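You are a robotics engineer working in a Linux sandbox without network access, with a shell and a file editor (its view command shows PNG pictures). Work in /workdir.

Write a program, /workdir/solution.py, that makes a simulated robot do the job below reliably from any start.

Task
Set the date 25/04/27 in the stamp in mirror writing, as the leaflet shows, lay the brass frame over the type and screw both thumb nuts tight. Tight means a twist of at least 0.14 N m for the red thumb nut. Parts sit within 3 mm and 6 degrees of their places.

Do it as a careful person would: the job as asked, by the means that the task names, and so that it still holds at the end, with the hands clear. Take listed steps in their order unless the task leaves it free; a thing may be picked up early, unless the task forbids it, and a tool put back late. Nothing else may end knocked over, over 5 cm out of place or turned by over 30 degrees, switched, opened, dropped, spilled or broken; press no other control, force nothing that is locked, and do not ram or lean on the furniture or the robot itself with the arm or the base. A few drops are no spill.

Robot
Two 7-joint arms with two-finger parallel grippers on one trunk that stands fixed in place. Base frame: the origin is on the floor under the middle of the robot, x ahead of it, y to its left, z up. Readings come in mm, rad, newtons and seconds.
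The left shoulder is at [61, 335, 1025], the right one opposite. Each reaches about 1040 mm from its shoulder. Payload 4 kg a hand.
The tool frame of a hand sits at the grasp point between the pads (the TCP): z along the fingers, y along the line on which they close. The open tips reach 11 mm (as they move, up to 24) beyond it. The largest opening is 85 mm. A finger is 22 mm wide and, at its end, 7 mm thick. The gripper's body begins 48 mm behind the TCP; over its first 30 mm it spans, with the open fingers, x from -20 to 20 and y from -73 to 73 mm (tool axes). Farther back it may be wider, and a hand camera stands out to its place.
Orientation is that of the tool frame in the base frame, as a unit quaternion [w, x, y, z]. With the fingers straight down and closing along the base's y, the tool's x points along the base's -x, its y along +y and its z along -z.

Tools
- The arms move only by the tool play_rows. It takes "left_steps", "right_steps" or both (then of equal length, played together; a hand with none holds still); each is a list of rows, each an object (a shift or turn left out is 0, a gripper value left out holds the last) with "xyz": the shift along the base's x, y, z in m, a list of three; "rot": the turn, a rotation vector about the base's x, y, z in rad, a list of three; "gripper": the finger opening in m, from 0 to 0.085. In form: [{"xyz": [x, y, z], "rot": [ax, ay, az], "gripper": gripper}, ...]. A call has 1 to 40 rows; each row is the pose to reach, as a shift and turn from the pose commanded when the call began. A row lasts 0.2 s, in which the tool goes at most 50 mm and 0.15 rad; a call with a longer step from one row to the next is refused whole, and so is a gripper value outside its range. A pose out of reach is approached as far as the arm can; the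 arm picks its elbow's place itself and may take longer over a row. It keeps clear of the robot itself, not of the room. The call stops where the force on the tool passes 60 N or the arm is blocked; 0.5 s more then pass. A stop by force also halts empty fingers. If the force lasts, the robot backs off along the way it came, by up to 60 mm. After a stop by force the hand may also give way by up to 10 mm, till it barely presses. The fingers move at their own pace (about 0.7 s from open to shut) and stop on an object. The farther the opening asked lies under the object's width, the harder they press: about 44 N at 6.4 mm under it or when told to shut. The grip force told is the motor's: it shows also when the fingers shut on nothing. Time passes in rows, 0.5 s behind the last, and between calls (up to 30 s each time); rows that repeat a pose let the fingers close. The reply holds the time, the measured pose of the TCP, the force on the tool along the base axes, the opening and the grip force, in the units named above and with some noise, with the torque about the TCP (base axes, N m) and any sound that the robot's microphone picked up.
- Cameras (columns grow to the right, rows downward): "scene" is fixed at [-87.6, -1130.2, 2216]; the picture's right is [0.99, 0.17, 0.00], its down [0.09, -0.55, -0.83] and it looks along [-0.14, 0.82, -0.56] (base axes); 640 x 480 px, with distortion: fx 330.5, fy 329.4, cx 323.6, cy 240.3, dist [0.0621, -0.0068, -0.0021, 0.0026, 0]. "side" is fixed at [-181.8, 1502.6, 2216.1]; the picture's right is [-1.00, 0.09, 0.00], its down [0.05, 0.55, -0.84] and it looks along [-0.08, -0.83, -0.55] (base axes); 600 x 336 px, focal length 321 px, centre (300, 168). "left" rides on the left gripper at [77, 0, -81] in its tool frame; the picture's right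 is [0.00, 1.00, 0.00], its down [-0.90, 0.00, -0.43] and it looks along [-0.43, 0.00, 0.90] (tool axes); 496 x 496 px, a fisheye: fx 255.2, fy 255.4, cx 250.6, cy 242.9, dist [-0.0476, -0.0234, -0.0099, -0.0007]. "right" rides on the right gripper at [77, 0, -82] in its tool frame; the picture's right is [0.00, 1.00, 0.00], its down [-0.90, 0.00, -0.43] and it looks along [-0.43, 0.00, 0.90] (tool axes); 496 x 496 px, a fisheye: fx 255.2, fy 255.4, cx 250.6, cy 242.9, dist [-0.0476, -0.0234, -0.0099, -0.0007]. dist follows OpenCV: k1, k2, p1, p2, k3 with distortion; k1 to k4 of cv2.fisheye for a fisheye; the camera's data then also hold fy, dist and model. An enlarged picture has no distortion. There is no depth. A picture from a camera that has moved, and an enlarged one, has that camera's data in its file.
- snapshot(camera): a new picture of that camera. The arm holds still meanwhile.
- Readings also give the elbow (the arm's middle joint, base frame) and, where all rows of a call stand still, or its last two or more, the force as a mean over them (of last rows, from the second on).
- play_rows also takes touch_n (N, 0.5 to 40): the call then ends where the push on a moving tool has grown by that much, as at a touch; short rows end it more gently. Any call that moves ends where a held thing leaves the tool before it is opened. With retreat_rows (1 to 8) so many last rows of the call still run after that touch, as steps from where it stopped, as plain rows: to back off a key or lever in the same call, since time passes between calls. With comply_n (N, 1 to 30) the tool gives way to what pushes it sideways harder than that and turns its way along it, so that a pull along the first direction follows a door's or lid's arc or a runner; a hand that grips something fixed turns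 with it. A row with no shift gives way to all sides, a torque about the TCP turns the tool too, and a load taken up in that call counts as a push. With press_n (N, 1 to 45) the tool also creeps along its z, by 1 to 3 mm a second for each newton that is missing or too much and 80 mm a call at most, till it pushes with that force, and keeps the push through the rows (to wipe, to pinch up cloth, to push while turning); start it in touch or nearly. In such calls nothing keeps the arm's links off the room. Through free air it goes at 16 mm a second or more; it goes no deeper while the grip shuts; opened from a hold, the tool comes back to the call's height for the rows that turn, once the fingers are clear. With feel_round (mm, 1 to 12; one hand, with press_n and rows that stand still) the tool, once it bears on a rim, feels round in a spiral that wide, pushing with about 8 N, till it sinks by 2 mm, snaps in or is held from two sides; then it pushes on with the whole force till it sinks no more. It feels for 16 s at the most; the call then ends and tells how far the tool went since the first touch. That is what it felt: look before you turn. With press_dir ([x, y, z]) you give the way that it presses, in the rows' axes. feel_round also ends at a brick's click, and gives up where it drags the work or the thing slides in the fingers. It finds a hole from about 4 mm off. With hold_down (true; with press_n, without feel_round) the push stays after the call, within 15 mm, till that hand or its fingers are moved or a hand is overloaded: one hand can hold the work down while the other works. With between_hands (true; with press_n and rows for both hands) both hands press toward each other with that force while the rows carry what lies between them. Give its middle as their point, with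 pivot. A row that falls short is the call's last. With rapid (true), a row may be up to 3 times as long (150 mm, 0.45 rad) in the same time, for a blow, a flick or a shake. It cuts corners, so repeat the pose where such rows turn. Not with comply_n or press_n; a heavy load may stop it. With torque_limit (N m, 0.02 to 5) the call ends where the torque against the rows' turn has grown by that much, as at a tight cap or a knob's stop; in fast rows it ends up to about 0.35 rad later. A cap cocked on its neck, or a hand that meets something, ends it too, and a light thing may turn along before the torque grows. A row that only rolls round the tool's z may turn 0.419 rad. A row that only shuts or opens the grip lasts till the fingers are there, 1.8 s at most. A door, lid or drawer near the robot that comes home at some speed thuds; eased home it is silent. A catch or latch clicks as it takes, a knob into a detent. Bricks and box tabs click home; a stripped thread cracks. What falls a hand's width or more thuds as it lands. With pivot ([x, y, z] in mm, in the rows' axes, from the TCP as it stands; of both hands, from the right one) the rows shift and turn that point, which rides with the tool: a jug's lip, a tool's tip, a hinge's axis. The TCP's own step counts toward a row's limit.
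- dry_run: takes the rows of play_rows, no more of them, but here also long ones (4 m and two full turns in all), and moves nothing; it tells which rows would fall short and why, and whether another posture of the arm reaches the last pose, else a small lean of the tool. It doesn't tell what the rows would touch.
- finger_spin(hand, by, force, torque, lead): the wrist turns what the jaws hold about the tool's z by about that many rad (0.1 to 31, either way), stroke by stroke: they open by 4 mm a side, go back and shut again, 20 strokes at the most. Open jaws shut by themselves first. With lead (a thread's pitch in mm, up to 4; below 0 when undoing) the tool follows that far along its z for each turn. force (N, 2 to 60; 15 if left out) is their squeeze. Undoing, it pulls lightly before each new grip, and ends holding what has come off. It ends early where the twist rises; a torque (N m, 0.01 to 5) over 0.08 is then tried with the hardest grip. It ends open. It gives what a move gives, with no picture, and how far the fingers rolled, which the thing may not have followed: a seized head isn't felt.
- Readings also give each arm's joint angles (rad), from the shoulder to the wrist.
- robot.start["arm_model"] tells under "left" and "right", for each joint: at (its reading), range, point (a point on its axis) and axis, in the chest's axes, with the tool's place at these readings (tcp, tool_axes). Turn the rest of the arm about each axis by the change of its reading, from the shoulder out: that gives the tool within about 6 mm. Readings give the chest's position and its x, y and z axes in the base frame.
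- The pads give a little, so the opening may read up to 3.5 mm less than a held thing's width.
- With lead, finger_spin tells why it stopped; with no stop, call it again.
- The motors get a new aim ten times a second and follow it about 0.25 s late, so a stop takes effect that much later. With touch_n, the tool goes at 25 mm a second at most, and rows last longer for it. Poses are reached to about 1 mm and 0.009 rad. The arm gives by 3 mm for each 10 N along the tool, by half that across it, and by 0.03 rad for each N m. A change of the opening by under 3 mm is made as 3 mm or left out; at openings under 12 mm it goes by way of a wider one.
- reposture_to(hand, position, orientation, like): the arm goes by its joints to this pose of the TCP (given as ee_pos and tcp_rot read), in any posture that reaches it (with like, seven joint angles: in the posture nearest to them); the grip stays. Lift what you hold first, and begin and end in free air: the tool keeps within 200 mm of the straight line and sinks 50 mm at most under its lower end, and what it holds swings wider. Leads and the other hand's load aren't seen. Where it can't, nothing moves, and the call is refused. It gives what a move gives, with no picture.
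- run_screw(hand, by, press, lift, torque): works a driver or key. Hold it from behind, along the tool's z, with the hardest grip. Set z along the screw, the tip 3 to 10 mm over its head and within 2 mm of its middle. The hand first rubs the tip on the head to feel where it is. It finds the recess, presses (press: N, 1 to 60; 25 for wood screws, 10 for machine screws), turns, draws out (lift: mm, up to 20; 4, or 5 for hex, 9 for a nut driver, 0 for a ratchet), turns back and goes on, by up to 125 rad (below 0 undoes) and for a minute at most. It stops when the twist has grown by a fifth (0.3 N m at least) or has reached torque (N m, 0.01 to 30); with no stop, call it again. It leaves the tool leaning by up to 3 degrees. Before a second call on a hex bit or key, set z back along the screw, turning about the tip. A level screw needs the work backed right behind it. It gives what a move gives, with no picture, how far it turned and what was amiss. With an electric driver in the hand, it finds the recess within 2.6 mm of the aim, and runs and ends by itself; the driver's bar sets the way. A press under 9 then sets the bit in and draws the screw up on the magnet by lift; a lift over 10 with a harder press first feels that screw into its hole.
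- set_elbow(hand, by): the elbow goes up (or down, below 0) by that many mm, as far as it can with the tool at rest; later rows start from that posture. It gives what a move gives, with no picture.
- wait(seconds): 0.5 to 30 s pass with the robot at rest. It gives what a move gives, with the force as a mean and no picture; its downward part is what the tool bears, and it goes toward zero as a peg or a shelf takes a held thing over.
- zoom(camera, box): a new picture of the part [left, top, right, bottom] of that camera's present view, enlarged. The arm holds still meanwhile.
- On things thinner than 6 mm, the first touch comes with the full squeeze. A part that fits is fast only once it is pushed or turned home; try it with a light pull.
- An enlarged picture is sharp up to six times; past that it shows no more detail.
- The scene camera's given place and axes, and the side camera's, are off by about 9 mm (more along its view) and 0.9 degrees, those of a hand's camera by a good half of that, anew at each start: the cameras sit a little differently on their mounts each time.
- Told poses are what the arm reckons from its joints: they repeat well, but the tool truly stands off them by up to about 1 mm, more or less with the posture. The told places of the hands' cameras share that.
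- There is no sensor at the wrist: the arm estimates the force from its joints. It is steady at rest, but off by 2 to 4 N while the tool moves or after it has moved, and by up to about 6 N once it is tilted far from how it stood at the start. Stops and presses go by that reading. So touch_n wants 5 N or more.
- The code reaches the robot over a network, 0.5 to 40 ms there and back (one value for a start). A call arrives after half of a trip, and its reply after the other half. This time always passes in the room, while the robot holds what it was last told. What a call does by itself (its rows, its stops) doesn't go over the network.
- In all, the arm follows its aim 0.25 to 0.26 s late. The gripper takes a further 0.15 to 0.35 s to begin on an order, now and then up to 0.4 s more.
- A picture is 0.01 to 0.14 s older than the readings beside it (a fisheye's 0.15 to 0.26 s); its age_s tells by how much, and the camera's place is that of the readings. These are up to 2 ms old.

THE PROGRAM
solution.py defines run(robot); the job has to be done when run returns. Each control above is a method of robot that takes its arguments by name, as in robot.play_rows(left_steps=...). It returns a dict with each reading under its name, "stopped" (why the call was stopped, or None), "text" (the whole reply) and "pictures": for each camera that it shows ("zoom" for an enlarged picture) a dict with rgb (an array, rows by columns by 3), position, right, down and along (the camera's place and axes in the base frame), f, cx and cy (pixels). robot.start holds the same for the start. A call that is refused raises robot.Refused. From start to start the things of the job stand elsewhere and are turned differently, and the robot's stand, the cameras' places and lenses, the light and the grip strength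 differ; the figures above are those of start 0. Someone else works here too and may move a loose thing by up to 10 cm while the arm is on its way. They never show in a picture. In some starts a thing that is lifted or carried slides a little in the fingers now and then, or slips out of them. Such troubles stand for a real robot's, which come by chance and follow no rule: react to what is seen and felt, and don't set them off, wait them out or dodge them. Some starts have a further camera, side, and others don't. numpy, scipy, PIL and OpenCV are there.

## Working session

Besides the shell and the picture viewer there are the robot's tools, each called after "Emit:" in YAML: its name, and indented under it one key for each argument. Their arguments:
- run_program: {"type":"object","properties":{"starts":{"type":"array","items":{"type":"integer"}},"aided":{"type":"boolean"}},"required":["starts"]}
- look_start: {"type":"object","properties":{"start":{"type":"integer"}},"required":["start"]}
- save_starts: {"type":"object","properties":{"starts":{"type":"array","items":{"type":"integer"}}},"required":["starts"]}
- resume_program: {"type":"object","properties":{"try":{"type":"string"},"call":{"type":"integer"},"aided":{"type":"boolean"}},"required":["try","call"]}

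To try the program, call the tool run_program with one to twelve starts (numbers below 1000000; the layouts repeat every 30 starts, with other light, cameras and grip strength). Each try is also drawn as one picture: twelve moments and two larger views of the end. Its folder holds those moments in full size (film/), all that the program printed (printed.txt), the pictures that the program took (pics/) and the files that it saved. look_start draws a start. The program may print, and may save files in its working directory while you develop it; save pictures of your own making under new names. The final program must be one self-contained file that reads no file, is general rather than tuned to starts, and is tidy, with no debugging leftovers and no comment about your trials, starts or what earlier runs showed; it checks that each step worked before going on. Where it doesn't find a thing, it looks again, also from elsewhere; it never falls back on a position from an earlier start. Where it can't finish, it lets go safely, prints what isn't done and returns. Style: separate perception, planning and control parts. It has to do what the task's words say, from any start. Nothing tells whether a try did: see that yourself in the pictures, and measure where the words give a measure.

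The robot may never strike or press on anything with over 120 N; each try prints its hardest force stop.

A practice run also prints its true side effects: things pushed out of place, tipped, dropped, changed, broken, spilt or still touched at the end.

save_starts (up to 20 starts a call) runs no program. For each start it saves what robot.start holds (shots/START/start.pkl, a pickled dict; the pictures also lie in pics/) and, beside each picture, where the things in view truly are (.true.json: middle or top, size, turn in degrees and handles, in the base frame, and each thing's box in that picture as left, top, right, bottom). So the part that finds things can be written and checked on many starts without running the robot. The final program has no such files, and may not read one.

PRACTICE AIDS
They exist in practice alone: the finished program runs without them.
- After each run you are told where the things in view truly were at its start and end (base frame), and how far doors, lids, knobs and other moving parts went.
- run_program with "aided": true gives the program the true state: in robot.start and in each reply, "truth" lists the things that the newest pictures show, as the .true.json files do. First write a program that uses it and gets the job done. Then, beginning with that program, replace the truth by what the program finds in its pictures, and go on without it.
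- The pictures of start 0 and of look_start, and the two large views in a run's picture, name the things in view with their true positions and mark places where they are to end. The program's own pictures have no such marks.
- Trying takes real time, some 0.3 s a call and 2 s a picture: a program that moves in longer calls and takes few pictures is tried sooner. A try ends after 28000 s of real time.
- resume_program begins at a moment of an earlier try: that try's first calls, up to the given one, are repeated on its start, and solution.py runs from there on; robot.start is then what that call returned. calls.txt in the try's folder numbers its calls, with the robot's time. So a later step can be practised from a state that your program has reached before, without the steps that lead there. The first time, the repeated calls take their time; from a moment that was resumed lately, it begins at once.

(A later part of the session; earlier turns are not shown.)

Emit:
run_program:
  starts: [112,116,100,101,114,115]
  aided: true

```text
start 112: the program ran to its end; ended at 298 s after 223 calls; force stops 3, the hardest at 67 N; side effects: none; picture: runs/039_start112/film.png
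truly, at the start (base frame, mm): date stamp holder middle [696.0, -488.0, 745.0], turned -151.0 degrees; zero type middle [754.0, -247.0, 744.0], turned -135.0 degrees; two type middle [700.0, -301.0, 744.0], turned -135.0 degrees; two type middle [673.0, -328.0, 744.0], turned -135.0 degrees; four type middle [619.0, -381.0, 744.0], turned -135.0 degrees; five type middle [714.0, -207.0, 744.0], turned -135.0 degrees; seven type middle [687.0, -234.0, 744.0], turned -135.0 degrees; slash type middle [633.0, -288.0, 744.0], turned -135.0 degrees; slash type middle [606.0, -315.0, 744.0], turned -135.0 degrees; brass clamp frame middle [485.0, -498.0, 732.0], turned -143.0 degrees; red thumb nut middle [514.0, -578.0, 726.0], turned 87.0 degrees; red thumb nut middle [586.0, -598.0, 726.0], turned 3.0 degrees; frame rest middle [485.0, -498.0, 725.0], turned -143.0 degrees; drinking water tap middle [520.0, 67.0, 807.0], turned to 0.0 degrees (shut 0.0, open 25.0); three type middle [646.0, -354.0, 744.0], turned -135.0 degrees; mango pouch middle [349.0, 348.0, 902.0], turned -43.0 degrees
truly, at the end (base frame, mm): date stamp holder middle [633.0, -507.0, 745.0], turned -154.0 degrees; zero type middle [625.0, -511.0, 760.0], turned -154.0 degrees; two type middle [577.0, -535.0, 760.0], turned -154.0 degrees; two type middle [674.0, -487.0, 760.0], turned -154.0 degrees; four type middle [641.0, -503.0, 760.0], turned -154.0 degrees; five type middle [593.0, -527.0, 760.0], turned -154.0 degrees; seven type middle [690.0, -479.0, 760.0], turned -154.0 degrees; slash type middle [657.0, -495.0, 760.0], turned -154.0 degrees; slash type middle [609.0, -519.0, 760.0], turned -154.0 degrees; brass clamp frame middle [634.0, -507.0, 758.0], turned -154.0 degrees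; red thumb nut middle [514.0, -578.0, 726.0], turned 87.0 degrees; red thumb nut middle [553.0, -546.0, 773.0], turned -6.0 degrees; frame rest middle [485.0, -498.0, 725.0], turned -143.0 degrees; three type middle [646.0, -354.0, 744.0], turned -135.0 degrees; type rack middle [666.0, -294.0, 726.0], turned -135.0 degrees; eight type middle [660.0, -261.0, 744.0], turned -135.0 degrees
truly, parts that move: drinking water tap turns from 0 (shut) to 25 (open) degrees: 0 at the start, 0 to 0 on the way, 0 at the end
#0 mode false
#157 Looking again: the nut does not show on its stud as it should.
#201 Putting the nut right.
#207 Looking again: the arm did not get to its goal.
#209 Looking again: the arm was stopped: stopped in row 2 (right hand): the force on the tool passed its limit at 65 N (the readings are from after the stop); the commanded pose is now the measured one.
#212 Looking again: the arm did not get to its goal.
#215 Looking again: the arm was stopped: stopped in row 2 (right hand): the force on the tool passed its limit at 67 N (the readings are from after the stop); the commanded pose is now the measured one.
#218 Stopped: the arm did not get to its goal. Not done: putting on both nuts, tightening the nuts.

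start 116: the program ran to its end; ended at 630 s after 398 calls; force stops 0; side effects: none; picture: runs/039_start116/film.png
truly, at the start (base frame, mm): date stamp holder middle [720.0, 211.0, 745.0], turned 95.0 degrees; zero type middle [616.0, 427.0, 744.0], turned -91.0 degrees; two type middle [615.0, 351.0, 744.0], turned -91.0 degrees; two type middle [614.0, 313.0, 744.0], turned -91.0 degrees; four type middle [612.0, 237.0, 744.0], turned -91.0 degrees; five type middle [560.0, 428.0, 744.0], turned -91.0 degrees; seven type middle [559.0, 390.0, 744.0], turned -91.0 degrees; slash type middle [558.0, 314.0, 744.0], turned -91.0 degrees; slash type middle [557.0, 276.0, 744.0], turned -91.0 degrees; brass clamp frame middle [611.0, 88.0, 732.0], turned -85.0 degrees; red thumb nut middle [687.0, -34.0, 726.0], turned 80.0 degrees; red thumb nut middle [754.0, -35.0, 726.0], turned 27.0 degrees; frame rest middle [611.0, 88.0, 725.0], turned -85.0 degrees; drinking water tap middle [220.0, 515.0, 807.0], turned to 0.0 degrees (shut 0.0, open 25.0); eight type middle [559.0, 352.0, 744.0], turned -91.0 degrees; one type middle [615.0, 389.0, 744.0], turned -91.0 degrees
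truly, at the end (base frame, mm): date stamp holder middle [705.0, 153.0, 745.0], turned 88.0 degrees; zero type middle [705.0, 144.0, 760.0], turned -91.0 degrees; two type middle [703.0, 90.0, 760.0], turned -92.0 degrees; two type middle [706.0, 198.0, 760.0], turned -92.0 degrees; four type middle [706.0, 162.0, 760.0], turned -92.0 degrees; five type middle [704.0, 108.0, 760.0], turned -92.0 degrees; slash type middle [706.0, 180.0, 760.0], turned -91.0 degrees; slash type middle [704.0, 126.0, 760.0], turned -92.0 degrees; brass clamp frame middle [705.0, 152.0, 758.0], turned -92.0 degrees; red thumb nut middle [616.0, -33.0, 726.0], turned 81.0 degrees; red thumb nut middle [703.0, 64.0, 770.0], turned -150.0 degrees; frame rest middle [611.0, 88.0, 725.0], turned -85.0 degrees; three type middle [613.0, 275.0, 744.0], turned -91.0 degrees; type rack middle [586.0, 332.0, 726.0], turned -91.0 degrees; date stamp leaflet middle [929.0, 280.0, 853.0], turned -90.0 degrees
truly, parts that move: drinking water tap turns from 0 (shut) to 25 (open) degrees: 0 at the start, 0 to 0 on the way, 0 at the end
#0 mode false
#78 Looking again: the type does not go into its pocket.
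#216 Looking again: the nut does not show on its stud as it should.
#254 Putting the nut right.
#337 Looking again: the nut does not show on its stud as it should.
#375 Putting the nut right.
#381 Looking again: the arm did not get to its goal.
#383 Looking again: the arm was stopped: stopped in row 3 (left hand): the arm was blocked (hand on something outside); the commanded pose is now the measured one.
#386 Looking again: the arm did not get to its goal.
#389 Looking again: the arm was stopped: stopped in row 3 (left hand): the arm was blocked (hand on something outside); the commanded pose is now the measured one.
#392 Stopped: the arm did not get to its goal. Not done: putting on both nuts, tightening the nuts.

start 100: the program ran to its end; ended at 1019 s after 555 calls; force stops 0; side effects: none; picture: runs/039_start100/film.png
truly, at the start (base frame, mm): date stamp holder middle [607.0, -482.0, 745.0], turned -125.0 degrees; zero type middle [718.0, -234.0, 744.0], turned -138.0 degrees; two type middle [661.0, -285.0, 744.0], turned -138.0 degrees; two type middle [633.0, -311.0, 744.0], turned -138.0 degrees; four type middle [577.0, -362.0, 744.0], turned -138.0 degrees; five type middle [680.0, -193.0, 744.0], turned -138.0 degrees; seven type middle [652.0, -218.0, 744.0], turned -138.0 degrees; slash type middle [595.0, -269.0, 744.0], turned -138.0 degrees; slash type middle [567.0, -295.0, 744.0], turned -138.0 degrees; brass clamp frame middle [438.0, -471.0, 732.0], turned -122.0 degrees; red thumb nut middle [713.0, -381.0, 726.0], turned 138.0 degrees; red thumb nut middle [293.0, -602.0, 726.0], turned 24.0 degrees; drinking water tap middle [484.0, 103.0, 807.0], turned to 0.0 degrees (shut 0.0, open 25.0); frame rest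 middle [438.0, -471.0, 725.0], turned -122.0 degrees; three type middle [605.0, -336.0, 744.0], turned -138.0 degrees; date stamp leaflet middle [821.0, -557.0, 853.0], turned -136.0 degrees
truly, at the end (base frame, mm): date stamp holder middle [611.0, -482.0, 745.0], turned -128.0 degrees; zero type middle [605.0, -489.0, 760.0], turned -128.0 degrees; two type middle [638.0, -446.0, 760.0], turned -127.0 degrees; two type middle [572.0, -532.0, 760.0], turned -128.0 degrees; four type middle [616.0, -475.0, 760.0], turned -128.0 degrees; five type middle [583.0, -517.0, 760.0], turned -128.0 degrees; seven type middle [649.0, -432.0, 760.0], turned -128.0 degrees; slash type middle [627.0, -460.0, 760.0], turned -128.0 degrees; slash type middle [594.0, -503.0, 760.0], turned -128.0 degrees; brass clamp frame middle [610.0, -481.0, 758.0], turned -128.0 degrees; red thumb nut middle [556.0, -552.0, 767.0], turned 160.0 degrees; red thumb nut middle [665.0, -411.0, 767.0], turned 85.0 degrees; frame rest middle [438.0, -471.0, 725.0], turned -122.0 degrees; three type middle [605.0, -337.0, 744.0], turned -138.0 degrees; type rack middle [628.0, -278.0, 726.0], turned -138.0 degrees; eight type middle [623.0, -244.0, 744.0], turned -138.0 degrees
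truly, parts that move: drinking water tap turns from 0 (shut) to 25 (open) degrees: 0 at the start, 0 to 0 on the way, 0 at the end
#0 mode absent
#33 Looking again: the arm was stopped: stopped in row 4 (right hand): the held thing left the tool; the commanded pose is now the measured one.
#155 Looking again: the nut does not show on its stud as it should.
#275 Looking again: the nut does not show on its stud as it should.
#554 Done: the date is set, and the nuts hold 0.24 and 0.29 N m.

start 101: the program ran to its end; ended at 1029 s after 541 calls; force stops 0; side effects: none; picture: runs/039_start101/film.png
truly, at the start (base frame, mm): date stamp holder middle [416.0, 593.0, 745.0], turned -46.0 degrees; zero type middle [211.0, 655.0, 744.0], turned -45.0 degrees; two type middle [266.0, 601.0, 744.0], turned -45.0 degrees; two type middle [293.0, 575.0, 744.0], turned -45.0 degrees; four type middle [347.0, 521.0, 744.0], turned -45.0 degrees; five type middle [172.0, 615.0, 744.0], turned -45.0 degrees; seven type middle [199.0, 588.0, 744.0], turned -45.0 degrees; slash type middle [253.0, 535.0, 744.0], turned -45.0 degrees; slash type middle [280.0, 508.0, 744.0], turned -45.0 degrees; brass clamp frame middle [479.0, 391.0, 732.0], turned -42.0 degrees; red thumb nut middle [525.0, 590.0, 726.0], turned 131.0 degrees; red thumb nut middle [556.0, 448.0, 726.0], turned 80.0 degrees; date stamp leaflet middle [529.0, 784.0, 853.0], turned -45.0 degrees; three type middle [320.0, 548.0, 744.0], turned -45.0 degrees; one type middle [238.0, 628.0, 744.0], turned -45.0 degrees; type rack middle [259.0, 568.0, 726.0], turned -45.0 degrees
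truly, at the end (base frame, mm): date stamp holder middle [423.0, 594.0, 745.0], turned -46.0 degrees; zero type middle [429.0, 587.0, 760.0], turned -46.0 degrees; two type middle [391.0, 625.0, 760.0], turned -46.0 degrees; two type middle [466.0, 548.0, 760.0], turned -46.0 degrees; four type middle [416.0, 600.0, 760.0], turned -46.0 degrees; five type middle [454.0, 561.0, 760.0], turned -46.0 degrees; seven type middle [379.0, 639.0, 760.0], turned -46.0 degrees; slash type middle [441.0, 574.0, 760.0], turned -46.0 degrees; slash type middle [404.0, 612.0, 760.0], turned -46.0 degrees; brass clamp frame middle [423.0, 592.0, 758.0], turned -46.0 degrees; red thumb nut middle [484.0, 529.0, 767.0], turned -152.0 degrees; red thumb nut middle [361.0, 658.0, 767.0], turned 165.0 degrees; three type middle [320.0, 548.0, 744.0], turned -44.0 degrees; frame rest middle [479.0, 391.0, 725.0], turned -42.0 degrees; type rack middle [259.0, 568.0, 726.0], turned -44.0 degrees; eight type middle [226.0, 561.0, 744.0], turned -44.0 degrees
#0 mode absent
#137 Looking again: the nut does not show on its stud as it should.
#259 Looking again: the nut does not show on its stud as it should.
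#540 Done: the date is set, and the nuts hold 0.26 and 0.24 N m.

start 114: the program ran to its end; ended at 41 s after 25 calls; force stops 0; side effects: none; picture: runs/039_start114/film.png
truly, at the start (base frame, mm): date stamp holder middle [631.0, -533.0, 745.0], turned -141.0 degrees; zero type middle [758.0, -303.0, 744.0], turned -136.0 degrees; two type middle [703.0, -356.0, 744.0], turned -136.0 degrees; two type middle [676.0, -383.0, 744.0], turned -136.0 degrees; four type middle [621.0, -436.0, 744.0], turned -136.0 degrees; five type middle [718.0, -263.0, 744.0], turned -136.0 degrees; seven type middle [691.0, -290.0, 744.0], turned -136.0 degrees; slash type middle [637.0, -343.0, 744.0], turned -136.0 degrees; slash type middle [610.0, -369.0, 744.0], turned -136.0 degrees; brass clamp frame middle [455.0, -555.0, 732.0], turned -123.0 degrees; red thumb nut middle [575.0, -316.0, 726.0], turned 51.0 degrees; red thumb nut middle [505.0, -672.0, 726.0], turned -147.0 degrees; drinking water tap middle [520.0, 67.0, 807.0], turned to 0.0 degrees (shut 0.0, open 25.0); frame rest middle [455.0, -555.0, 725.0], turned -123.0 degrees; three type middle [649.0, -409.0, 744.0], turned -136.0 degrees; eight type middle [664.0, -316.0, 744.0], turned -136.0 degrees
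truly, at the end (base frame, mm): date stamp holder middle [631.0, -534.0, 745.0], turned -140.0 degrees; zero type middle [758.0, -303.0, 744.0], turned -136.0 degrees; two type middle [703.0, -356.0, 744.0], turned -136.0 degrees; two type middle [583.0, -574.0, 760.0], turned -141.0 degrees; four type middle [621.0, -436.0, 744.0], turned -136.0 degrees; five type middle [718.0, -263.0, 744.0], turned -136.0 degrees; seven type middle [691.0, -290.0, 744.0], turned -136.0 degrees; slash type middle [637.0, -343.0, 744.0], turned -136.0 degrees; slash type middle [610.0, -369.0, 744.0], turned -136.0 degrees; brass clamp frame middle [455.0, -555.0, 732.0], turned -123.0 degrees; red thumb nut middle [575.0, -316.0, 726.0], turned 51.0 degrees; red thumb nut middle [505.0, -672.0, 726.0], turned -147.0 degrees; three type middle [649.0, -409.0, 744.0], turned -136.0 degrees; frame rest middle [455.0, -555.0, 725.0], turned -123.0 degrees; eight type middle [664.0, -316.0, 744.0], turned -136.0 degrees; type rack middle [670.0, -349.0, 726.0], turned -136.0 degrees
truly, parts that move: drinking water tap turns from 0 (shut) to 25 (open) degrees: 0 at the start, 0 to 0 on the way, 0 at the end
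#0 mode giveup
#22 Looking again: forced.
#22 Looking again: forced.
#22 Looking again: forced.
#22 Looking again: forced.
#22 Looking again: forced.
#22 Stopped: forced. Not done: setting the characters 25/04/27, laying the frame, putting on both nuts, tightening the nuts.

start 115: the program ran to its end; ended at 60 s after 36 calls; force stops 0; side effects: none; picture: runs/039_start115/film.png
truly, at the start (base frame, mm): date stamp holder middle [746.0, 318.0, 745.0], turned -62.0 degrees; zero type middle [622.0, 438.0, 744.0], turned -86.0 degrees; two type middle [627.0, 363.0, 744.0], turned -86.0 degrees; two type middle [630.0, 325.0, 744.0], turned -86.0 degrees; four type middle [636.0, 249.0, 744.0], turned -86.0 degrees; five type middle [566.0, 434.0, 744.0], turned -86.0 degrees; seven type middle [569.0, 396.0, 744.0], turned -86.0 degrees; slash type middle [575.0, 321.0, 744.0], turned -86.0 degrees; slash type middle [577.0, 283.0, 744.0], turned -86.0 degrees; brass clamp frame middle [601.0, 47.0, 732.0], turned -108.0 degrees; red thumb nut middle [734.0, 25.0, 726.0], turned -10.0 degrees; red thumb nut middle [723.0, 91.0, 726.0], turned -156.0 degrees; drinking water tap middle [220.0, 515.0, 807.0], turned to 0.0 degrees (shut 0.0, open 25.0); eight type middle [572.0, 358.0, 744.0], turned -86.0 degrees; one type middle [625.0, 401.0, 744.0], turned -86.0 degrees; type rack middle [601.0, 342.0, 726.0], turned -86.0 degrees
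truly, at the end (base frame, mm): date stamp holder middle [729.0, 323.0, 745.0], turned -68.0 degrees; zero type middle [622.0, 438.0, 744.0], turned -86.0 degrees; two type middle [627.0, 363.0, 744.0], turned -86.0 degrees; two type middle [776.0, 184.0, 736.0], turned -68.0 degrees; four type middle [636.0, 249.0, 744.0], turned -86.0 degrees; five type middle [566.0, 434.0, 744.0], turned -86.0 degrees; seven type middle [569.0, 396.0, 744.0], turned -86.0 degrees; slash type middle [575.0, 321.0, 744.0], turned -86.0 degrees; slash type middle [577.0, 283.0, 744.0], turned -86.0 degrees; brass clamp frame middle [601.0, 47.0, 732.0], turned -108.0 degrees; red thumb nut middle [734.0, 25.0, 726.0], turned -10.0 degrees; red thumb nut middle [723.0, 91.0, 726.0], turned -156.0 degrees; three type middle [633.0, 287.0, 744.0], turned -86.0 degrees; frame rest middle [601.0, 47.0, 725.0], turned -108.0 degrees; type rack middle [601.0, 342.0, 726.0], turned -86.0 degrees; eight type middle [572.0, 358.0, 744.0], turned -86.0 degrees
truly, parts that move: drinking water tap turns from 0 (shut) to 25 (open) degrees: 0 at the start, 0 to 0 on the way, 0 at the end
#0 mode giveup2
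#33 Looking again: the arm did not get to its goal.
#33 Looking again: forced.
#33 Looking again: forced.
#33 Looking again: forced.
#33 Looking again: forced.
#33 Stopped: forced. Not done: setting the characters 25/04/27, laying the frame, putting on both nuts, tightening the nuts.
```

```bash
cd /workdir && wc -l src/*.py && cat src/g_job.py
```

```text
   129 src/a_parts.py
   426 src/b_fit.py
   253 src/c_find.py
   160 src/d_stray.py
   497 src/e_plan.py
   130 src/f_control.py
   600 src/g_job.py
    75 src/z_devtap.py
  2270 total
# ======================================================================================
# The job's steps
# ======================================================================================

# Searches as (ranges, freedom): for a stamp that should not have moved, and for one that may have.
STAMP_NEAR = ([2, 2, 0, 0, 0, 0], [2, 2, 0.3, 0, 0, 0.004])
STAMP_FAR = ([9, 9, 0, 0, 0, 0.06], [5, 5, 0.3, 0, 0, 0.05])
# Sideways offsets for renewed tries at a fit, in the holder's axes.
PROBES = [(0, 0), (0, 0), (0.5, 0), (-0.5, 0), (0, 0.5), (0, -0.5), (1, 0), (-1, 0), (0, 1), (0, -1)]
SNUG_TWIST, TIGHT_TWIST = 0.095, 0.205       # N m; the job asks for 0.14
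HOLD_DOWN = 15.0          # N; this push on a nut keeps the holder from turning along
CORNER_LEVER = 0.011      # m; times the squeeze, the twist at which a nut's corners force the pads apart


class Kind:
    """A kind of part and how it is held. `freedom` tells how well its pose between the fingers is known."""

    def __init__(self, name, body, widths, opening, outline=None, freedom=None):
        self.name, self.body, self.widths, self.opening = name, body, widths, opening
        self.outline, self.freedom = outline, freedom

    def fits(self, opening):
        return self.widths[0] < opening < self.widths[1]


TYPES = {character: Kind(f"type '{character}'", TYPE_BODY, (14.5, 18.5), 26.0, type_outline(character),
                         [1, 0.2, 0.3, 0.002, 0.005, 0.003]) for character in DATE}
A_FRAME = Kind("frame", FRAME_BODY, (33.0, 38.0), 46.0, FRAME, [1, 0.5, 0.5, 0.01, 0.02, 0.01])
A_NUT = Kind("nut", NUT_BODY, (17.0, 22.5), 28.0, NUT, [1, 0.3, 0.3, 0, 0, 0])
A_HOLDER = Kind("holder", None, (34.0, 50.0), 50.0)


class Job:
    def __init__(self, robot):
        self.robot = robot
        self.arm = self.bench = self.survey = None
        self.mishap = np.eye(4)             # where the hand was when a step last failed
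        self.load = self.held = None        # the kind of part in the hand, and its pose there
        self.surveys, self.survey_fresh = 0, False
        self.types_set, self.frame_laid, self.tight = 0, False, False
        self.nuts_on, self.nuts_down = set(), set()     # as ends of the holder, 1 and -1
        self.twists, self.presses = {1: 0.0, -1: 0.0}, {1: 9.0, -1: 9.0}

    # ---- the whole job

    def do(self):
        """Goes step by step; after a step that failed it frees the hand and looks at everything anew."""
        self.take_position()
        failures = 0
        while not self.tight:
            try:
                if failures or not self.surveys:
                    self.put_down()
                    self.look_round()
                    self.bring_holder_near()
                self.next_step()
                failures, self.survey_fresh = 0, False
            except (Trouble, self.robot.Refused) as trouble:
                failures, self.mishap = failures + 1, self.arm.tool
                if failures == 6 or self.surveys > 20:
                    raise
                print(f"Looking again: {trouble}.")

    def next_step(self):
        if self.types_set < len(DATE):
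            self.set_type()
        elif not self.frame_laid:
            self.lay_frame()
        elif self.nuts_on - self.nuts_down:
            self.run_nut_down(max(self.nuts_on - self.nuts_down))
        elif len(self.nuts_on) < 2:
            self.put_nut_on(max({1, -1} - self.nuts_on))
        else:
            self.tighten()

    def undone(self):
        steps = [(self.types_set == len(DATE), f"setting the characters {DATE[self.types_set:]}"),
                 (self.frame_laid, "laying the frame"), (len(self.nuts_on) == 2, "putting on both nuts"),
                 (self.tight, "tightening the nuts")]
        return [name for done, name in steps if not done]

    def withdraw(self):
        """Sets down what is still in the hand, if need be right where it is, and takes the hand clear."""
        try:
            self.put_down()
        except (Trouble, self.robot.Refused):
            self.arm.lower(at_height(self.arm.aim, self.bench.table + tip_length(0.0)), 0.0, pace=2.5)
            self.release()
        self.go(survey_poses(self.arm.shoulder, self.bench.mat, 0)[1])

    # ---- moving and handling

    def go(self, goal, opening=None, **options):
        """Travels over the things to this pose; a hand that leans far keeps higher."""
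        arm = self.arm
        lean = max(lean_of(goal), lean_of(arm.aim))
        height = self.bench.table + TRAVEL_HEIGHT + 80 * max(0.0, lean - 0.5)
        arm.move(*travel_path(arm.shoulder, arm.aim, goal, height), opening=opening, **options)

    def go_look(self, tool):
        """Travels to a pose to look from; empty fingers open wide, out of the picture."""
        self.go(tool, None if self.load else FULL_OPENING)

    def holds(self):
        return self.load.fits(self.arm.opening)

    def grasp(self, kind, grip, part):
        self.arm.move(grip, pace=5.0, rest=1, touch_n=14.0)
        self.arm.set_fingers(0.0)
        self.load, self.held = kind, centred(np.linalg.inv(self.arm.tool) @ part)
        if not self.holds():
            width = self.arm.opening
            self.release()
            raise Trouble(f"the fingers shut to {width} mm instead of on the {kind.name}")

    def release(self):
        self.arm.set_fingers(max(self.load.opening, self.arm.opening + 6))
        self.load = self.held = None

    def tool_for(self, part):
        return part @ np.linalg.inv(self.held)

    def set_down(self, part):
        """Lowers the load to this pose by touch and lets go."""
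        goal = self.tool_for(part)
        self.go(raised(goal))
        for _ in range(3):
            if self.arm.lower(goal, 2.0, pace=2.0) < 5:
                break
        self.release()

    def set_aside(self, keep_free=()):
        """Puts the load down on the nearest free place of the table, and tells its pose there."""
        arm, bench, body = self.arm, self.bench, self.load.body
        here = level_pose([*(arm.tool @ self.held)[:2, 3], 0], yaw_and_lean(arm.tool)[0])
        for _, part in ways_down(body, self.held, arm.opening, bench.table):
            place = bench.free_place(body, here @ part, self.held, self.load.opening, keep_free)
            if place is not None:
                self.set_down(place)
                return place
        raise Trouble(f"there is no place to set the {self.load.name} down")

    def put_down(self):
        """Frees the hand: the frame goes back to its rest, a smaller part to a free place. Tells where."""
        if self.load is None or not self.holds():
            self.load = self.held = None
            return None
        if self.load.body is not FRAME_BODY or self.bench.rest is None:
            return self.set_aside()
        place = facing(self.bench.rest, yaw_of(self.arm.tool @ self.held))
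        place = at_height(place, self.bench.table + REST_HEIGHT + FRAME_THICKNESS)
        self.set_down(place)
        return place

    # ---- parts that have fallen

    def recover(self, kind, first=()):
        """Looks for a part, first at these places, and handles it until it stands in order; tells its pose then."""
        bench, survey = self.bench, self.survey
        if not self.survey_fresh:
            raise Trouble(f"the {kind.name} is not where it should be")
        if kind is A_FRAME:
            seen = [place for height in (12.0, 35.0, 55.0) for place in survey.frames(height, 0.25)[:1]]
        else:
            seen = survey.lumps(self.solids())
        for place in [*first, *seen, *bench.hiding_places(kind.body, self.mishap)]:
            pose = self.examine(kind.body, place)
            if pose is not None:
                break
        else:
            raise Trouble(f"the {kind.name} is not to be found")
        for _ in range(7):
            if bench.in_order(kind.body, pose, self.solids()):
                return level_pose(pose[:3, 3], yaw_of(pose))
            print(f"Putting the {kind.name} right.")
            grip = bench.stray_grip(kind.body, pose, self.solids())
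            place = self.drag_stray(kind, pose) if grip is None else self.move_stray(kind, pose, *grip)
            pose = None if place is None else self.examine(kind.body, self.middle_of(kind.body, place))
            if pose is None:
                break
        raise Trouble(f"the {kind.name} does not stay as it was set down")

    def middle_of(self, body, pose):
        return level_pose(transform(pose, body.middle), yaw_of(pose if body is FRAME_BODY else self.bench.mat))

    def examine(self, body, place, stray=True):
        """The pose of a part near this place, seen from three sides, or None. A stray is none of the known parts."""
        bench, corner = self.bench, np.array([*body.half, 0])
        taken = [transform(pose, TYPE_BODY.middle) for pose in [pose for _, pose in bench.types] + [
            bench.holder @ type_seat(index) for index in range(self.types_set)]]
        taken += [transform(pose, NUT_BODY.middle) for pose in bench.nuts + [
            bench.holder @ nut_seat(end) for end in self.nuts_on]]
        for _ in range(2):
            views = []
            for tool in bench.close_poses(place):
                self.go_look(tool)
                views.append(self.arm.zoom(transform(place, box_corners(-corner, corner))).tinted(self.survey.gain))
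            poses = find_body(views, body, place, self.solids(), taken * (stray and body is not FRAME_BODY))
            pose = next((pose for pose in poses if bench.admits(body, pose, self.stamp())), None)
            if pose is None or np.abs(difference(place, self.middle_of(body, pose))[:3]).max() < 13:
                break
            place = self.middle_of(body, pose)
        return pose

    def move_stray(self, kind, pose, grip, held, width):
        self.go(grip @ make_pose(-GRIP_LIFT * UP), width + 10)
        self.grasp(Kind(kind.name, kind.body, (width - 4, width + 2), width + 10), grip, pose)
        self.held = held
        return self.put_down()

    def drag_stray(self, kind, pose):
        arm, (tool, way) = self.arm, self.bench.stray_drag(kind.body, pose, self.solids())
        self.go(raised(tool), 0.0)
        arm.lower(tool, 4.0)
        arm.follow([shifted(arm.aim, by - 2 * UP) for by in (0, way)], pace=3.0, touch_n=20.0)
        arm.move(raised(arm.aim))
        return shifted(pose, way)

    # ---- finding the things

    def take_position(self):
        """Finds the mat, parks the arm that is farther from it and calibrates the other's camera."""
        arms = [Arm(self.robot, side) for side in ("left", "right")]
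        views = [arm.view_of(arm.lens) for arm in arms]
        for spin in (0.7, -1.4, None):
            mat = find_mat(views)
            if mat is not None:
                break
            if spin is None:
                raise Trouble("the mat is not to be seen")
            for arm in arms:
                arm.move(tool_pose(arm.aim[:3, 3], yaw_and_lean(arm.aim)[0] + spin))
                views.append(arm.snapshot())
        arm, idle = sorted(arms, key=lambda arm: np.linalg.norm(arm.shoulder - mat[:3, 3]))
        self.arm, self.bench = arm, Bench(mat, arm.shoulder)
        idle.move(*parking_path(idle.shoulder, idle.tool, mat))
        for pose in survey_poses(arm.shoulder, mat, 0):
            self.go(pose)
            if arm.calibrate():
                return
        raise Trouble("the hand's camera does not show the fingers clearly")

    def stamp(self):
        return stamp_outline(self.types_set, self.frame_laid, self.nuts_on)

    def solids(self):
        return self.bench.solids(self.stamp())

    def look_round(self):
        """Looks over the whole table and finds every part anew."""
        arm, bench, views = self.arm, self.bench, []
        self.surveys, self.survey_fresh = self.surveys + 1, True
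        for pose in survey_poses(arm.shoulder, bench.mat, self.surveys - 1):
            self.go_look(pose)
            views.append(arm.snapshot())
        survey = self.survey = Survey(views, bench.mat)
        if not self.find_stamp() and (self.types_set < len(DATE) or self.frame_laid):   # else the frame may hide it
            raise Trouble("the holder is not to be seen")
        holder = [(bench.holder, [((-104, -22, -HOLDER_HEIGHT), (104, 22, THREAD_START))])]
        bench.rack, bench.types, bench.nuts = next(iter(survey.racks()), None), [], survey.nuts(holder)
        bench.frame = None if self.frame_laid else next(iter(survey.frames()), None)
        bench.rest = next(iter(survey.rests(holder)), bench.frame if bench.rest is None else bench.rest)

    def find_stamp(self):
        """Finds the holder, and sees whether the frame has got into place meanwhile."""
        bench, survey, was_laid = self.bench, self.survey, self.frame_laid
        known = [] if bench.holder is None else [bench.holder]
        options = [] if self.nuts_on else [(False, guess) for guess in survey.holders() + known]
        if self.types_set == len(DATE):
            options = [(True, guess) for guess in survey.frames(HOLDER_HEIGHT + FRAME_SEAT)] + options
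        for self.frame_laid, guess in options:
            guess = at_height(guess, bench.table + HOLDER_HEIGHT)
            if self.look_at_holder(facing(guess, yaw_of(bench.holder)) if known else guess):
                return True
        self.frame_laid = was_laid
        return False

    def look_at_holder(self, guess):
        """Measures the holder, and with it the table's height. Returns the picture if the holder is there."""
        bench, (ranges, freedom) = self.bench, STAMP_FAR
        self.go_look(look_pose(bench.shoulder, guess, 0, 85))
        view = self.arm.zoom(transform(guess, box_corners((-116, -32, 0), (116, 32, 20))))
        fit = measure(view, self.stamp(), guess, ranges, freedom)
        freedom = [5, 5, 0.3 if self.types_set else 3, 0, 0, 0.05]
        fit = measure(view, self.stamp(), fit.pose, np.divide(ranges, 4), freedom)
        if not fit.good:
            return None
        bench.holder = fit.pose
        bench.mat = at_height(bench.mat, fit.pose[2, 3] - HOLDER_HEIGHT)
        return view

    def inspect(self):
        """Checks from above that the stamp is where it was, with all that has been put on it."""
        view = self.look_at_holder(self.bench.holder)
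        if not view or characters_set(view, self.bench.holder) < self.types_set:
            raise Trouble("the stamp does not look as it should")

    def track_stamp(self, view):
        solids = [(view.tool @ self.held, self.load.outline.boxes)] if self.load else []
        fit = track(view, self.stamp(), self.bench.holder, STAMP_NEAR, STAMP_FAR, solids)
        if not fit.good:
            if self.load:
                self.look_round()       # or the load might be set down on the holder
< truncated lines 314-320 >
...track_held(view, self.load.outline, view.tool @ self.held, self.load.freedom)
        if not fit.good:
            raise Trouble(f"the {self.load.name} does not sit in the hand as it did")
        self.held = np.linalg.inv(view.tool) @ fit.pose

    def hover(self, seat, lift, low, high):
        """Holds the load over its seat and measures it in a picture of this box round the seat."""
        goal = self.tool_for(shifted(self.bench.holder @ seat, lift * UP))
        self.go(goal, **({"touch_n": 14.0} if distance(goal, self.arm.aim) < 6 else {}))
        view = self.arm.zoom(transform(self.bench.holder @ seat, box_corners(low, (*high, lift))))
        self.track_load(view)
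        return view

    # ---- making the holder workable

    def bring_holder_near(self):
        bench = self.bench
        for _ in range(3):
            if bench.holder_workable():
                return
            spot, in_way = bench.holder_spot()
            for nut in in_way:
                self.shift_nut(nut, [(spot, HOLDER_HALF)])
            if in_way:
                self.inspect()
            self.carry_holder(spot)
            if not self.look_at_holder(spot):
                raise Trouble("the holder is not where it was set down")

    def carry_holder(self, spot):
        arm, bench = self.arm, self.bench
        grip = reachable_grip(arm.shoulder, bench.holder[:3, 3] - 22 * UP, yaw_of(bench.holder), 44.0, rise=22.0)
        self.go(raised(grip), 66.0)
        self.track_stamp(arm.zoom(transform(bench.holder, box_corners((-110, -28, 0), (20, 28, 20)))))
        lift = bench.lift_between(bench.holder, spot) * UP
        self.grasp(A_HOLDER, grip, bench.holder)
        goal = finger_pose(spot[:3, 3] - 22 * UP, yaw_of(spot), 44.0)
        try:
            arm.move(within_reach(arm.shoulder, shifted(grip, lift), 0.0), shifted(goal, lift), pace=10.0)
        finally:
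            arm.lower(at_height(arm.aim, goal[2, 3]), 6.0, force=10.0, pace=2.5)
            self.release()

    # ---- the types

    def set_type(self):
        arm, bench = self.arm, self.bench
        character, seat = DATE[self.types_set], type_seat(self.types_set)
        if not bench.types:
            self.read_rack()
            self.find_missing_types()
        self.pick_type(character)
        self.insert_type(seat)
        self.go(shifted(arm.aim, 35 * UP))
        view = arm.zoom(transform(bench.holder @ seat, box_corners((-40, -22, -FACE_SEAT), (14, 22, 0))))
        pushed = measure(view, stamp_outline(self.types_set + 1), bench.holder, *STAMP_NEAR)
        if not shows_character(view, (pushed.pose if pushed.good else bench.holder) @ seat, character):
            raise Trouble("the type does not sit in its pocket")
        self.types_set += 1

    def read_rack(self):
        bench = self.bench
        if bench.rack is None:
            raise Trouble("the rack is not to be seen")
        faces = at_height(bench.rack, bench.table + RACK_FLOOR + TYPE_HEIGHT)
        self.go_look(look_pose(bench.shoulder, faces, 50, 130))
        views = [self.arm.zoom(transform(faces, box_corners((side * 125, -60, 0), (side * -10, 60, 0))))
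                 for side in (-1, 1)]
        bench.types = read_types(views, faces, RACK_HALF)

    def find_missing_types(self):
        """Any type that is still needed and is not in the rack may be in the way, so it is fetched first."""
        bench = self.bench
        for _ in range(4):
            missing = Counter(DATE[self.types_set:]) - Counter(character for character, _ in bench.types)
            if not missing:
                return
            face = facing(self.recover(TYPES[min(missing)]), yaw_of(bench.mat))
            self.go_look(look_pose(bench.shoulder, face, 50, 70))
            view = self.arm.zoom(transform(face, box_corners((-25, -25, 0), (25, 25, 0))))
            bench.types += read_types([view], face, (18, 18))[:1]
        raise Trouble("not all the characters are to be seen")

    def pick_type(self, character):
        arm, bench, kind = self.arm, self.bench, TYPES[character]
        guess = max((pose for name, pose in bench.types if name == character),
                    key=lambda pose: pose[2, 3] < bench.table + TYPE_HEIGHT + 4)    # first what is not in the rack
        bench.types = [(name, pose) for name, pose in bench.types if pose is not guess]
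        self.go(shifted(self.type_grip(guess), 23 * UP), 30.0)
        view = arm.zoom(transform(guess, box_corners((-16, -20, -TYPE_HEIGHT), (16, 20, 0))))
        fit = measure(view, kind.outline, guess, [4, 4, 0, 0, 0, 0.1], [3, 3, 0.3, 0, 0, 0.1])
        if not fit.good or not shows_character(view, fit.pose, character):
            self.recover(kind, [self.middle_of(TYPE_BODY, guess)])
            raise Trouble(f"the {kind.name} did not stand as it should")
        self.grasp(kind, self.type_grip(fit.pose), fit.pose)

    def type_grip(self, pose):
        return reachable_grip(self.arm.shoulder, transform(pose, [-2.5, 0, -15.5]), yaw_of(pose), 2 * STEM_HALF[1])

    def insert_type(self, seat):
        self.track_stamp(self.hover(seat, TYPE_HEIGHT + 6, (-50, -24, -FACE_SEAT), (14, 24)))
        for probe in PROBES:
            self.track_stamp(self.hover(seat, POCKET_DEPTH + 7, (-45, -22, -FACE_SEAT), (11, 22)))
            goal = self.tool_for(self.bench.holder @ seat @ make_pose([*probe, 0]))
            if self.arm.lower(goal, 2.0) < POCKET_DEPTH - 5:
                return self.release()
        raise Trouble("the type does not go into its pocket")

    # ---- the frame

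    def lay_frame(self):
        """The frame hides the holder, so that is measured first and then only checked through the window."""
        arm, bench, seat = self.arm, self.bench, make_pose(FRAME_SEAT * UP)
        for _ in range(2):
            if bench.frame is None or bench.rest is None or distance(bench.frame, bench.rest) > 10:
                bench.frame = None
                bench.frame = facing(self.recover(A_FRAME), yaw_of(bench.mat))
            self.inspect()
            if self.pick_frame():
                break
        else:
            raise Trouble("the frame does not lie as it should")
        clear = FACE_SEAT - FRAME_SEAT + FRAME_THICKNESS
        self.hover(seat, clear + 14, (-112, -26, 0), (30, 26))
        for probe in PROBES:
            view = self.hover(seat, clear + 5, (-108, -24, 0), (30, 24))
            if sum(shows_character(view, bench.holder @ type_seat(index), DATE[index]) for index in range(3, 8)) < 3:
                raise Trouble("the holder is no longer where it was")
            goal = self.tool_for(bench.holder @ seat @ make_pose([*probe, 0]))
            lowest = bench.holder[2, 3] + 1.0 + tip_length(2 * FRAME_HALF[1])       # the tips stay over the holder
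            if arm.lower(at_height(goal, max(goal[2, 3], lowest)), 0.0) < 4:
                self.release()
                self.frame_laid = True
                return self.inspect()
        raise Trouble("the frame does not go over the types")

    def pick_frame(self):
        arm, bench = self.arm, self.bench
        guess, bench.frame = bench.frame, None
        self.go(shifted(bench.frame_grip(guess), 50 * UP), FRAME_OPENING)
        view = arm.zoom(transform(guess, box_corners((-116, -28, 0), (60, 28, 0))))
        fit = locate(view, FRAME, guess, [9, 5, 0, 0, 0, 0.05], [5, 5, 0.7, 0, 0, 0.05])
        if not fit.good or not bench.in_order(FRAME_BODY, fit.pose, self.solids()):
            return False
        self.grasp(A_FRAME, bench.frame_grip(fit.pose), fit.pose)
        return True

    # ---- the nuts

    def pick_nut(self, guess, grip):
        arm, bench = self.arm, self.bench
        bench.nuts = [other for other in bench.nuts if other is not guess]
        if grip is not None:
            self.go(shifted(grip, 26 * UP), NUT_OPENING)
            nut = level_pose(guess[:3, 3], yaw_and_lean(grip)[0])
            view = arm.zoom(transform(nut, box_corners((-24, -24, -NUT_HEIGHT), (24, 24, 0))))
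            fit = locate(view, NUT, nut, [11, 11, 0, 0, 0, 0], [5, 5, 0.3, 0, 0, 0])
            if fit.good and colour_match([view.tinted(self.survey.gain)], NUT_BODY, fit.pose)[1].sum() > 0:
                return self.grasp(A_NUT, shifted(grip, (fit.pose - nut)[:3, 3]), fit.pose)
        self.recover(A_NUT, [guess])
        raise Trouble("the nut did not lie as it should")

    def shift_nut(self, nut, keep_free=()):
        """Moves a nut to a free place within easy reach."""
        bench = self.bench
        self.pick_nut(nut, bench.nut_grip(nut))
        bench.nuts.append(self.set_aside(keep_free))
        return bench.nuts[-1]

    def put_nut_on(self, end):
        arm, bench = self.arm, self.bench
        if len(bench.nuts) + len(self.nuts_on) < 2:
            bench.nuts.append(self.recover(A_NUT))
        nut = min(bench.nuts, key=lambda nut: distance(nut, bench.stud(end)))
        if bench.nut_grip(nut, upright=True) is None:
            nut = self.shift_nut(nut)
        self.pick_nut(nut, bench.nut_grip(nut, upright=True))
        seat = nut_seat(end, THREAD_START) @ level_pose([0, 0, 0], bench.stroke_yaw(end) - yaw_of(bench.holder))
        for probe in PROBES:
            view = self.hover(seat, 28, (-45, -24, FRAME_SEAT - THREAD_START), (14, 24))
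            self.track_stamp(view)
            stud = measure(view, STUD, bench.stud(end), [1, 1, 0, 0, 0, 0], [0.6, 0.6, 0, 0, 0, 0],
                           [(view.tool @ self.held, NUT.boxes)])
            goal = self.tool_for(bench.holder @ seat @ make_pose([*probe, 0]))
            goal = shifted(goal, (stud.pose - bench.stud(end))[:3, 3] * stud.good)
            arm.follow([shifted(goal, 10 * UP)], pace=5.0, rest=0, touch_n=12.0)
            if arm.lower(goal, 3.0, pace=1.0) < 2:
                self.release()
                self.nuts_on.add(end)
                return
        raise Trouble("the nut does not go onto its stud")

    def look_at_nut(self, end, swing=0.0):
        """Measures how far a nut stands over the frame. The holder may have turned along by up to `swing`."""
        arm, bench = self.arm, self.bench
        yaw = bench.stroke_yaw(end)
        self.go(shifted(stroke_pose(bench.stud(end), yaw, 0.0), 18 * UP), STROKE_OPENING)
        seat = nut_seat(end) @ level_pose([0, 0, 0], yaw - yaw_of(bench.holder))
        view = arm.zoom(transform(bench.holder @ seat, box_corners((-50, -24, -NUT_HEIGHT), (22, 24, 6))))
        bench.holder = at_height(bench.holder, bench.table + HOLDER_HEIGHT)
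        if end in self.nuts_down:
            bench.holder = follow_nut(view, self.stamp(), bench.holder, nut_seat(end), -swing)
        self.track_stamp(view)
        gap = nut_gap(view, bench.holder @ seat)
        if gap is None:
            self.check_stud(end)
            raise Trouble("the nut does not show on its stud as it should")
        arm.move(stroke_pose(bench.stud(end), bench.stroke_yaw(end), 0.0), pace=5.0, rest=1, touch_n=14.0)
        return gap

    def check_stud(self, end):
        """Looks at a stud from three sides; only if its nut is not there either does that count as lost."""
        self.inspect()
        seat = self.bench.holder @ nut_seat(end)
        nut = self.examine(NUT_BODY, self.middle_of(NUT_BODY, seat), stray=False)
        if nut is None or distance(nut, seat) > 4:
            self.nuts_on.discard(end)
            self.nuts_down.discard(end)
            self.twists[end] = 0.0

    def stroke(self, end, start, stop, press):
        """Takes the nut and turns it, aiming `press` mm too low so that the holder stays put.

        Tells the twist at the end and how much push was lacking. Twist and push are what goes when the
        fingers open, as long as the hand stays still then and the tips have not slid down onto the frame.
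        """
        arm, stud, yaw = self.arm, self.bench.stud(end), self.bench.stroke_yaw(end)
        back = angles(wrap(yaw_and_lean(arm.aim)[0] - yaw), start)
        stopped = arm.play([stroke_pose(stud, yaw, angle) for angle in [*back, start, start]], {-1: 0.0})
        level, narrow = arm.tool[2, 3], arm.opening
        if not stopped and A_NUT.fits(narrow):
            stopped = arm.play([stroke_pose(stud, yaw, angle, press) for angle in [start, *angles(start, stop)]])
        tool, width, squeeze, twist, push = arm.tool, arm.opening, arm.squeeze, arm.twist, arm.push
        arm.set_fingers(STROKE_OPENING)
        if stopped or not A_NUT.fits(width):
            raise Trouble("the fingers did not get hold of the nut")
        if level - tool[2, 3] > 3.5:
            return 0.0, -3.0
        if np.linalg.norm((arm.tool - tool)[:3, 3]) > 0.8:
            return 0.0, 0.0
        twist, push = twist - arm.twist, push - arm.push
        if width > narrow + 0.55 and twist > 0.1:
            twist = max(twist, CORNER_LEVER * squeeze)
        return twist, min(HOLD_DOWN, 0.47 * squeeze) - push

    def run_nut_down(self, end):
        """Runs a nut down to just over the frame; a lone tight nut would tip the frame."""
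        for _ in range(6):
            strokes = int((self.look_at_nut(end) - 0.1) / THREAD_PITCH * 2 * np.pi / LONG_SWING)
            if strokes < 2:
                return self.nuts_down.add(end)
            for _ in range(min(strokes, 16)):
                if self.stroke(end, LONG_SWING / 2, -LONG_SWING / 2, 5.0)[0] > SNUG_TWIST:
                    break
        raise Trouble("the nut does not run down its thread")

    def turn_flat(self, end):
        """Turns a nut on by one of its flats, in steps that get smaller once it is snug."""
        steps = np.linspace(NUT_FLAT / 2, -NUT_FLAT / 2, 7 if self.twists[end] > SNUG_TWIST else 4)
        self.look_at_nut(end)
        for start, stop in zip(steps, steps[1:]):
            twist, lack = self.stroke(end, start, stop, self.presses[end])
            self.presses[end] = np.clip(self.presses[end] + lack / 2, 6.0, 15.0)
            self.twists[end] = max(self.twists[end], twist)
            if twist > TIGHT_TWIST:
                break
        self.look_at_nut(end, NUT_FLAT)

    def tighten(self):
        """Tightens the nuts by turns, so that the frame stays flat. Either only adds to the other's load."""
        for end in (-1, 1) * 16:
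            if self.twists[end] <= TIGHT_TWIST:
                self.turn_flat(end)
        if min(self.twists.values()) <= TIGHT_TWIST:
            raise Trouble("a nut does not get tight")
        self.inspect()
        self.tight = True


def run(robot):
    job = Job(robot)
    try:
        job.do()
        print(f"Done: the date is set, and the nuts hold {job.twists[1]:.2f} and {job.twists[-1]:.2f} N m.")
    except (Trouble, robot.Refused) as trouble:
        print(f"Stopped: {trouble}. Not done: {', '.join(job.undone())}.")
    try:
        if job.bench:
            job.withdraw()
    except (Trouble, robot.Refused) as trouble:
        print(f"The hand could not be taken clear: {trouble}")
```

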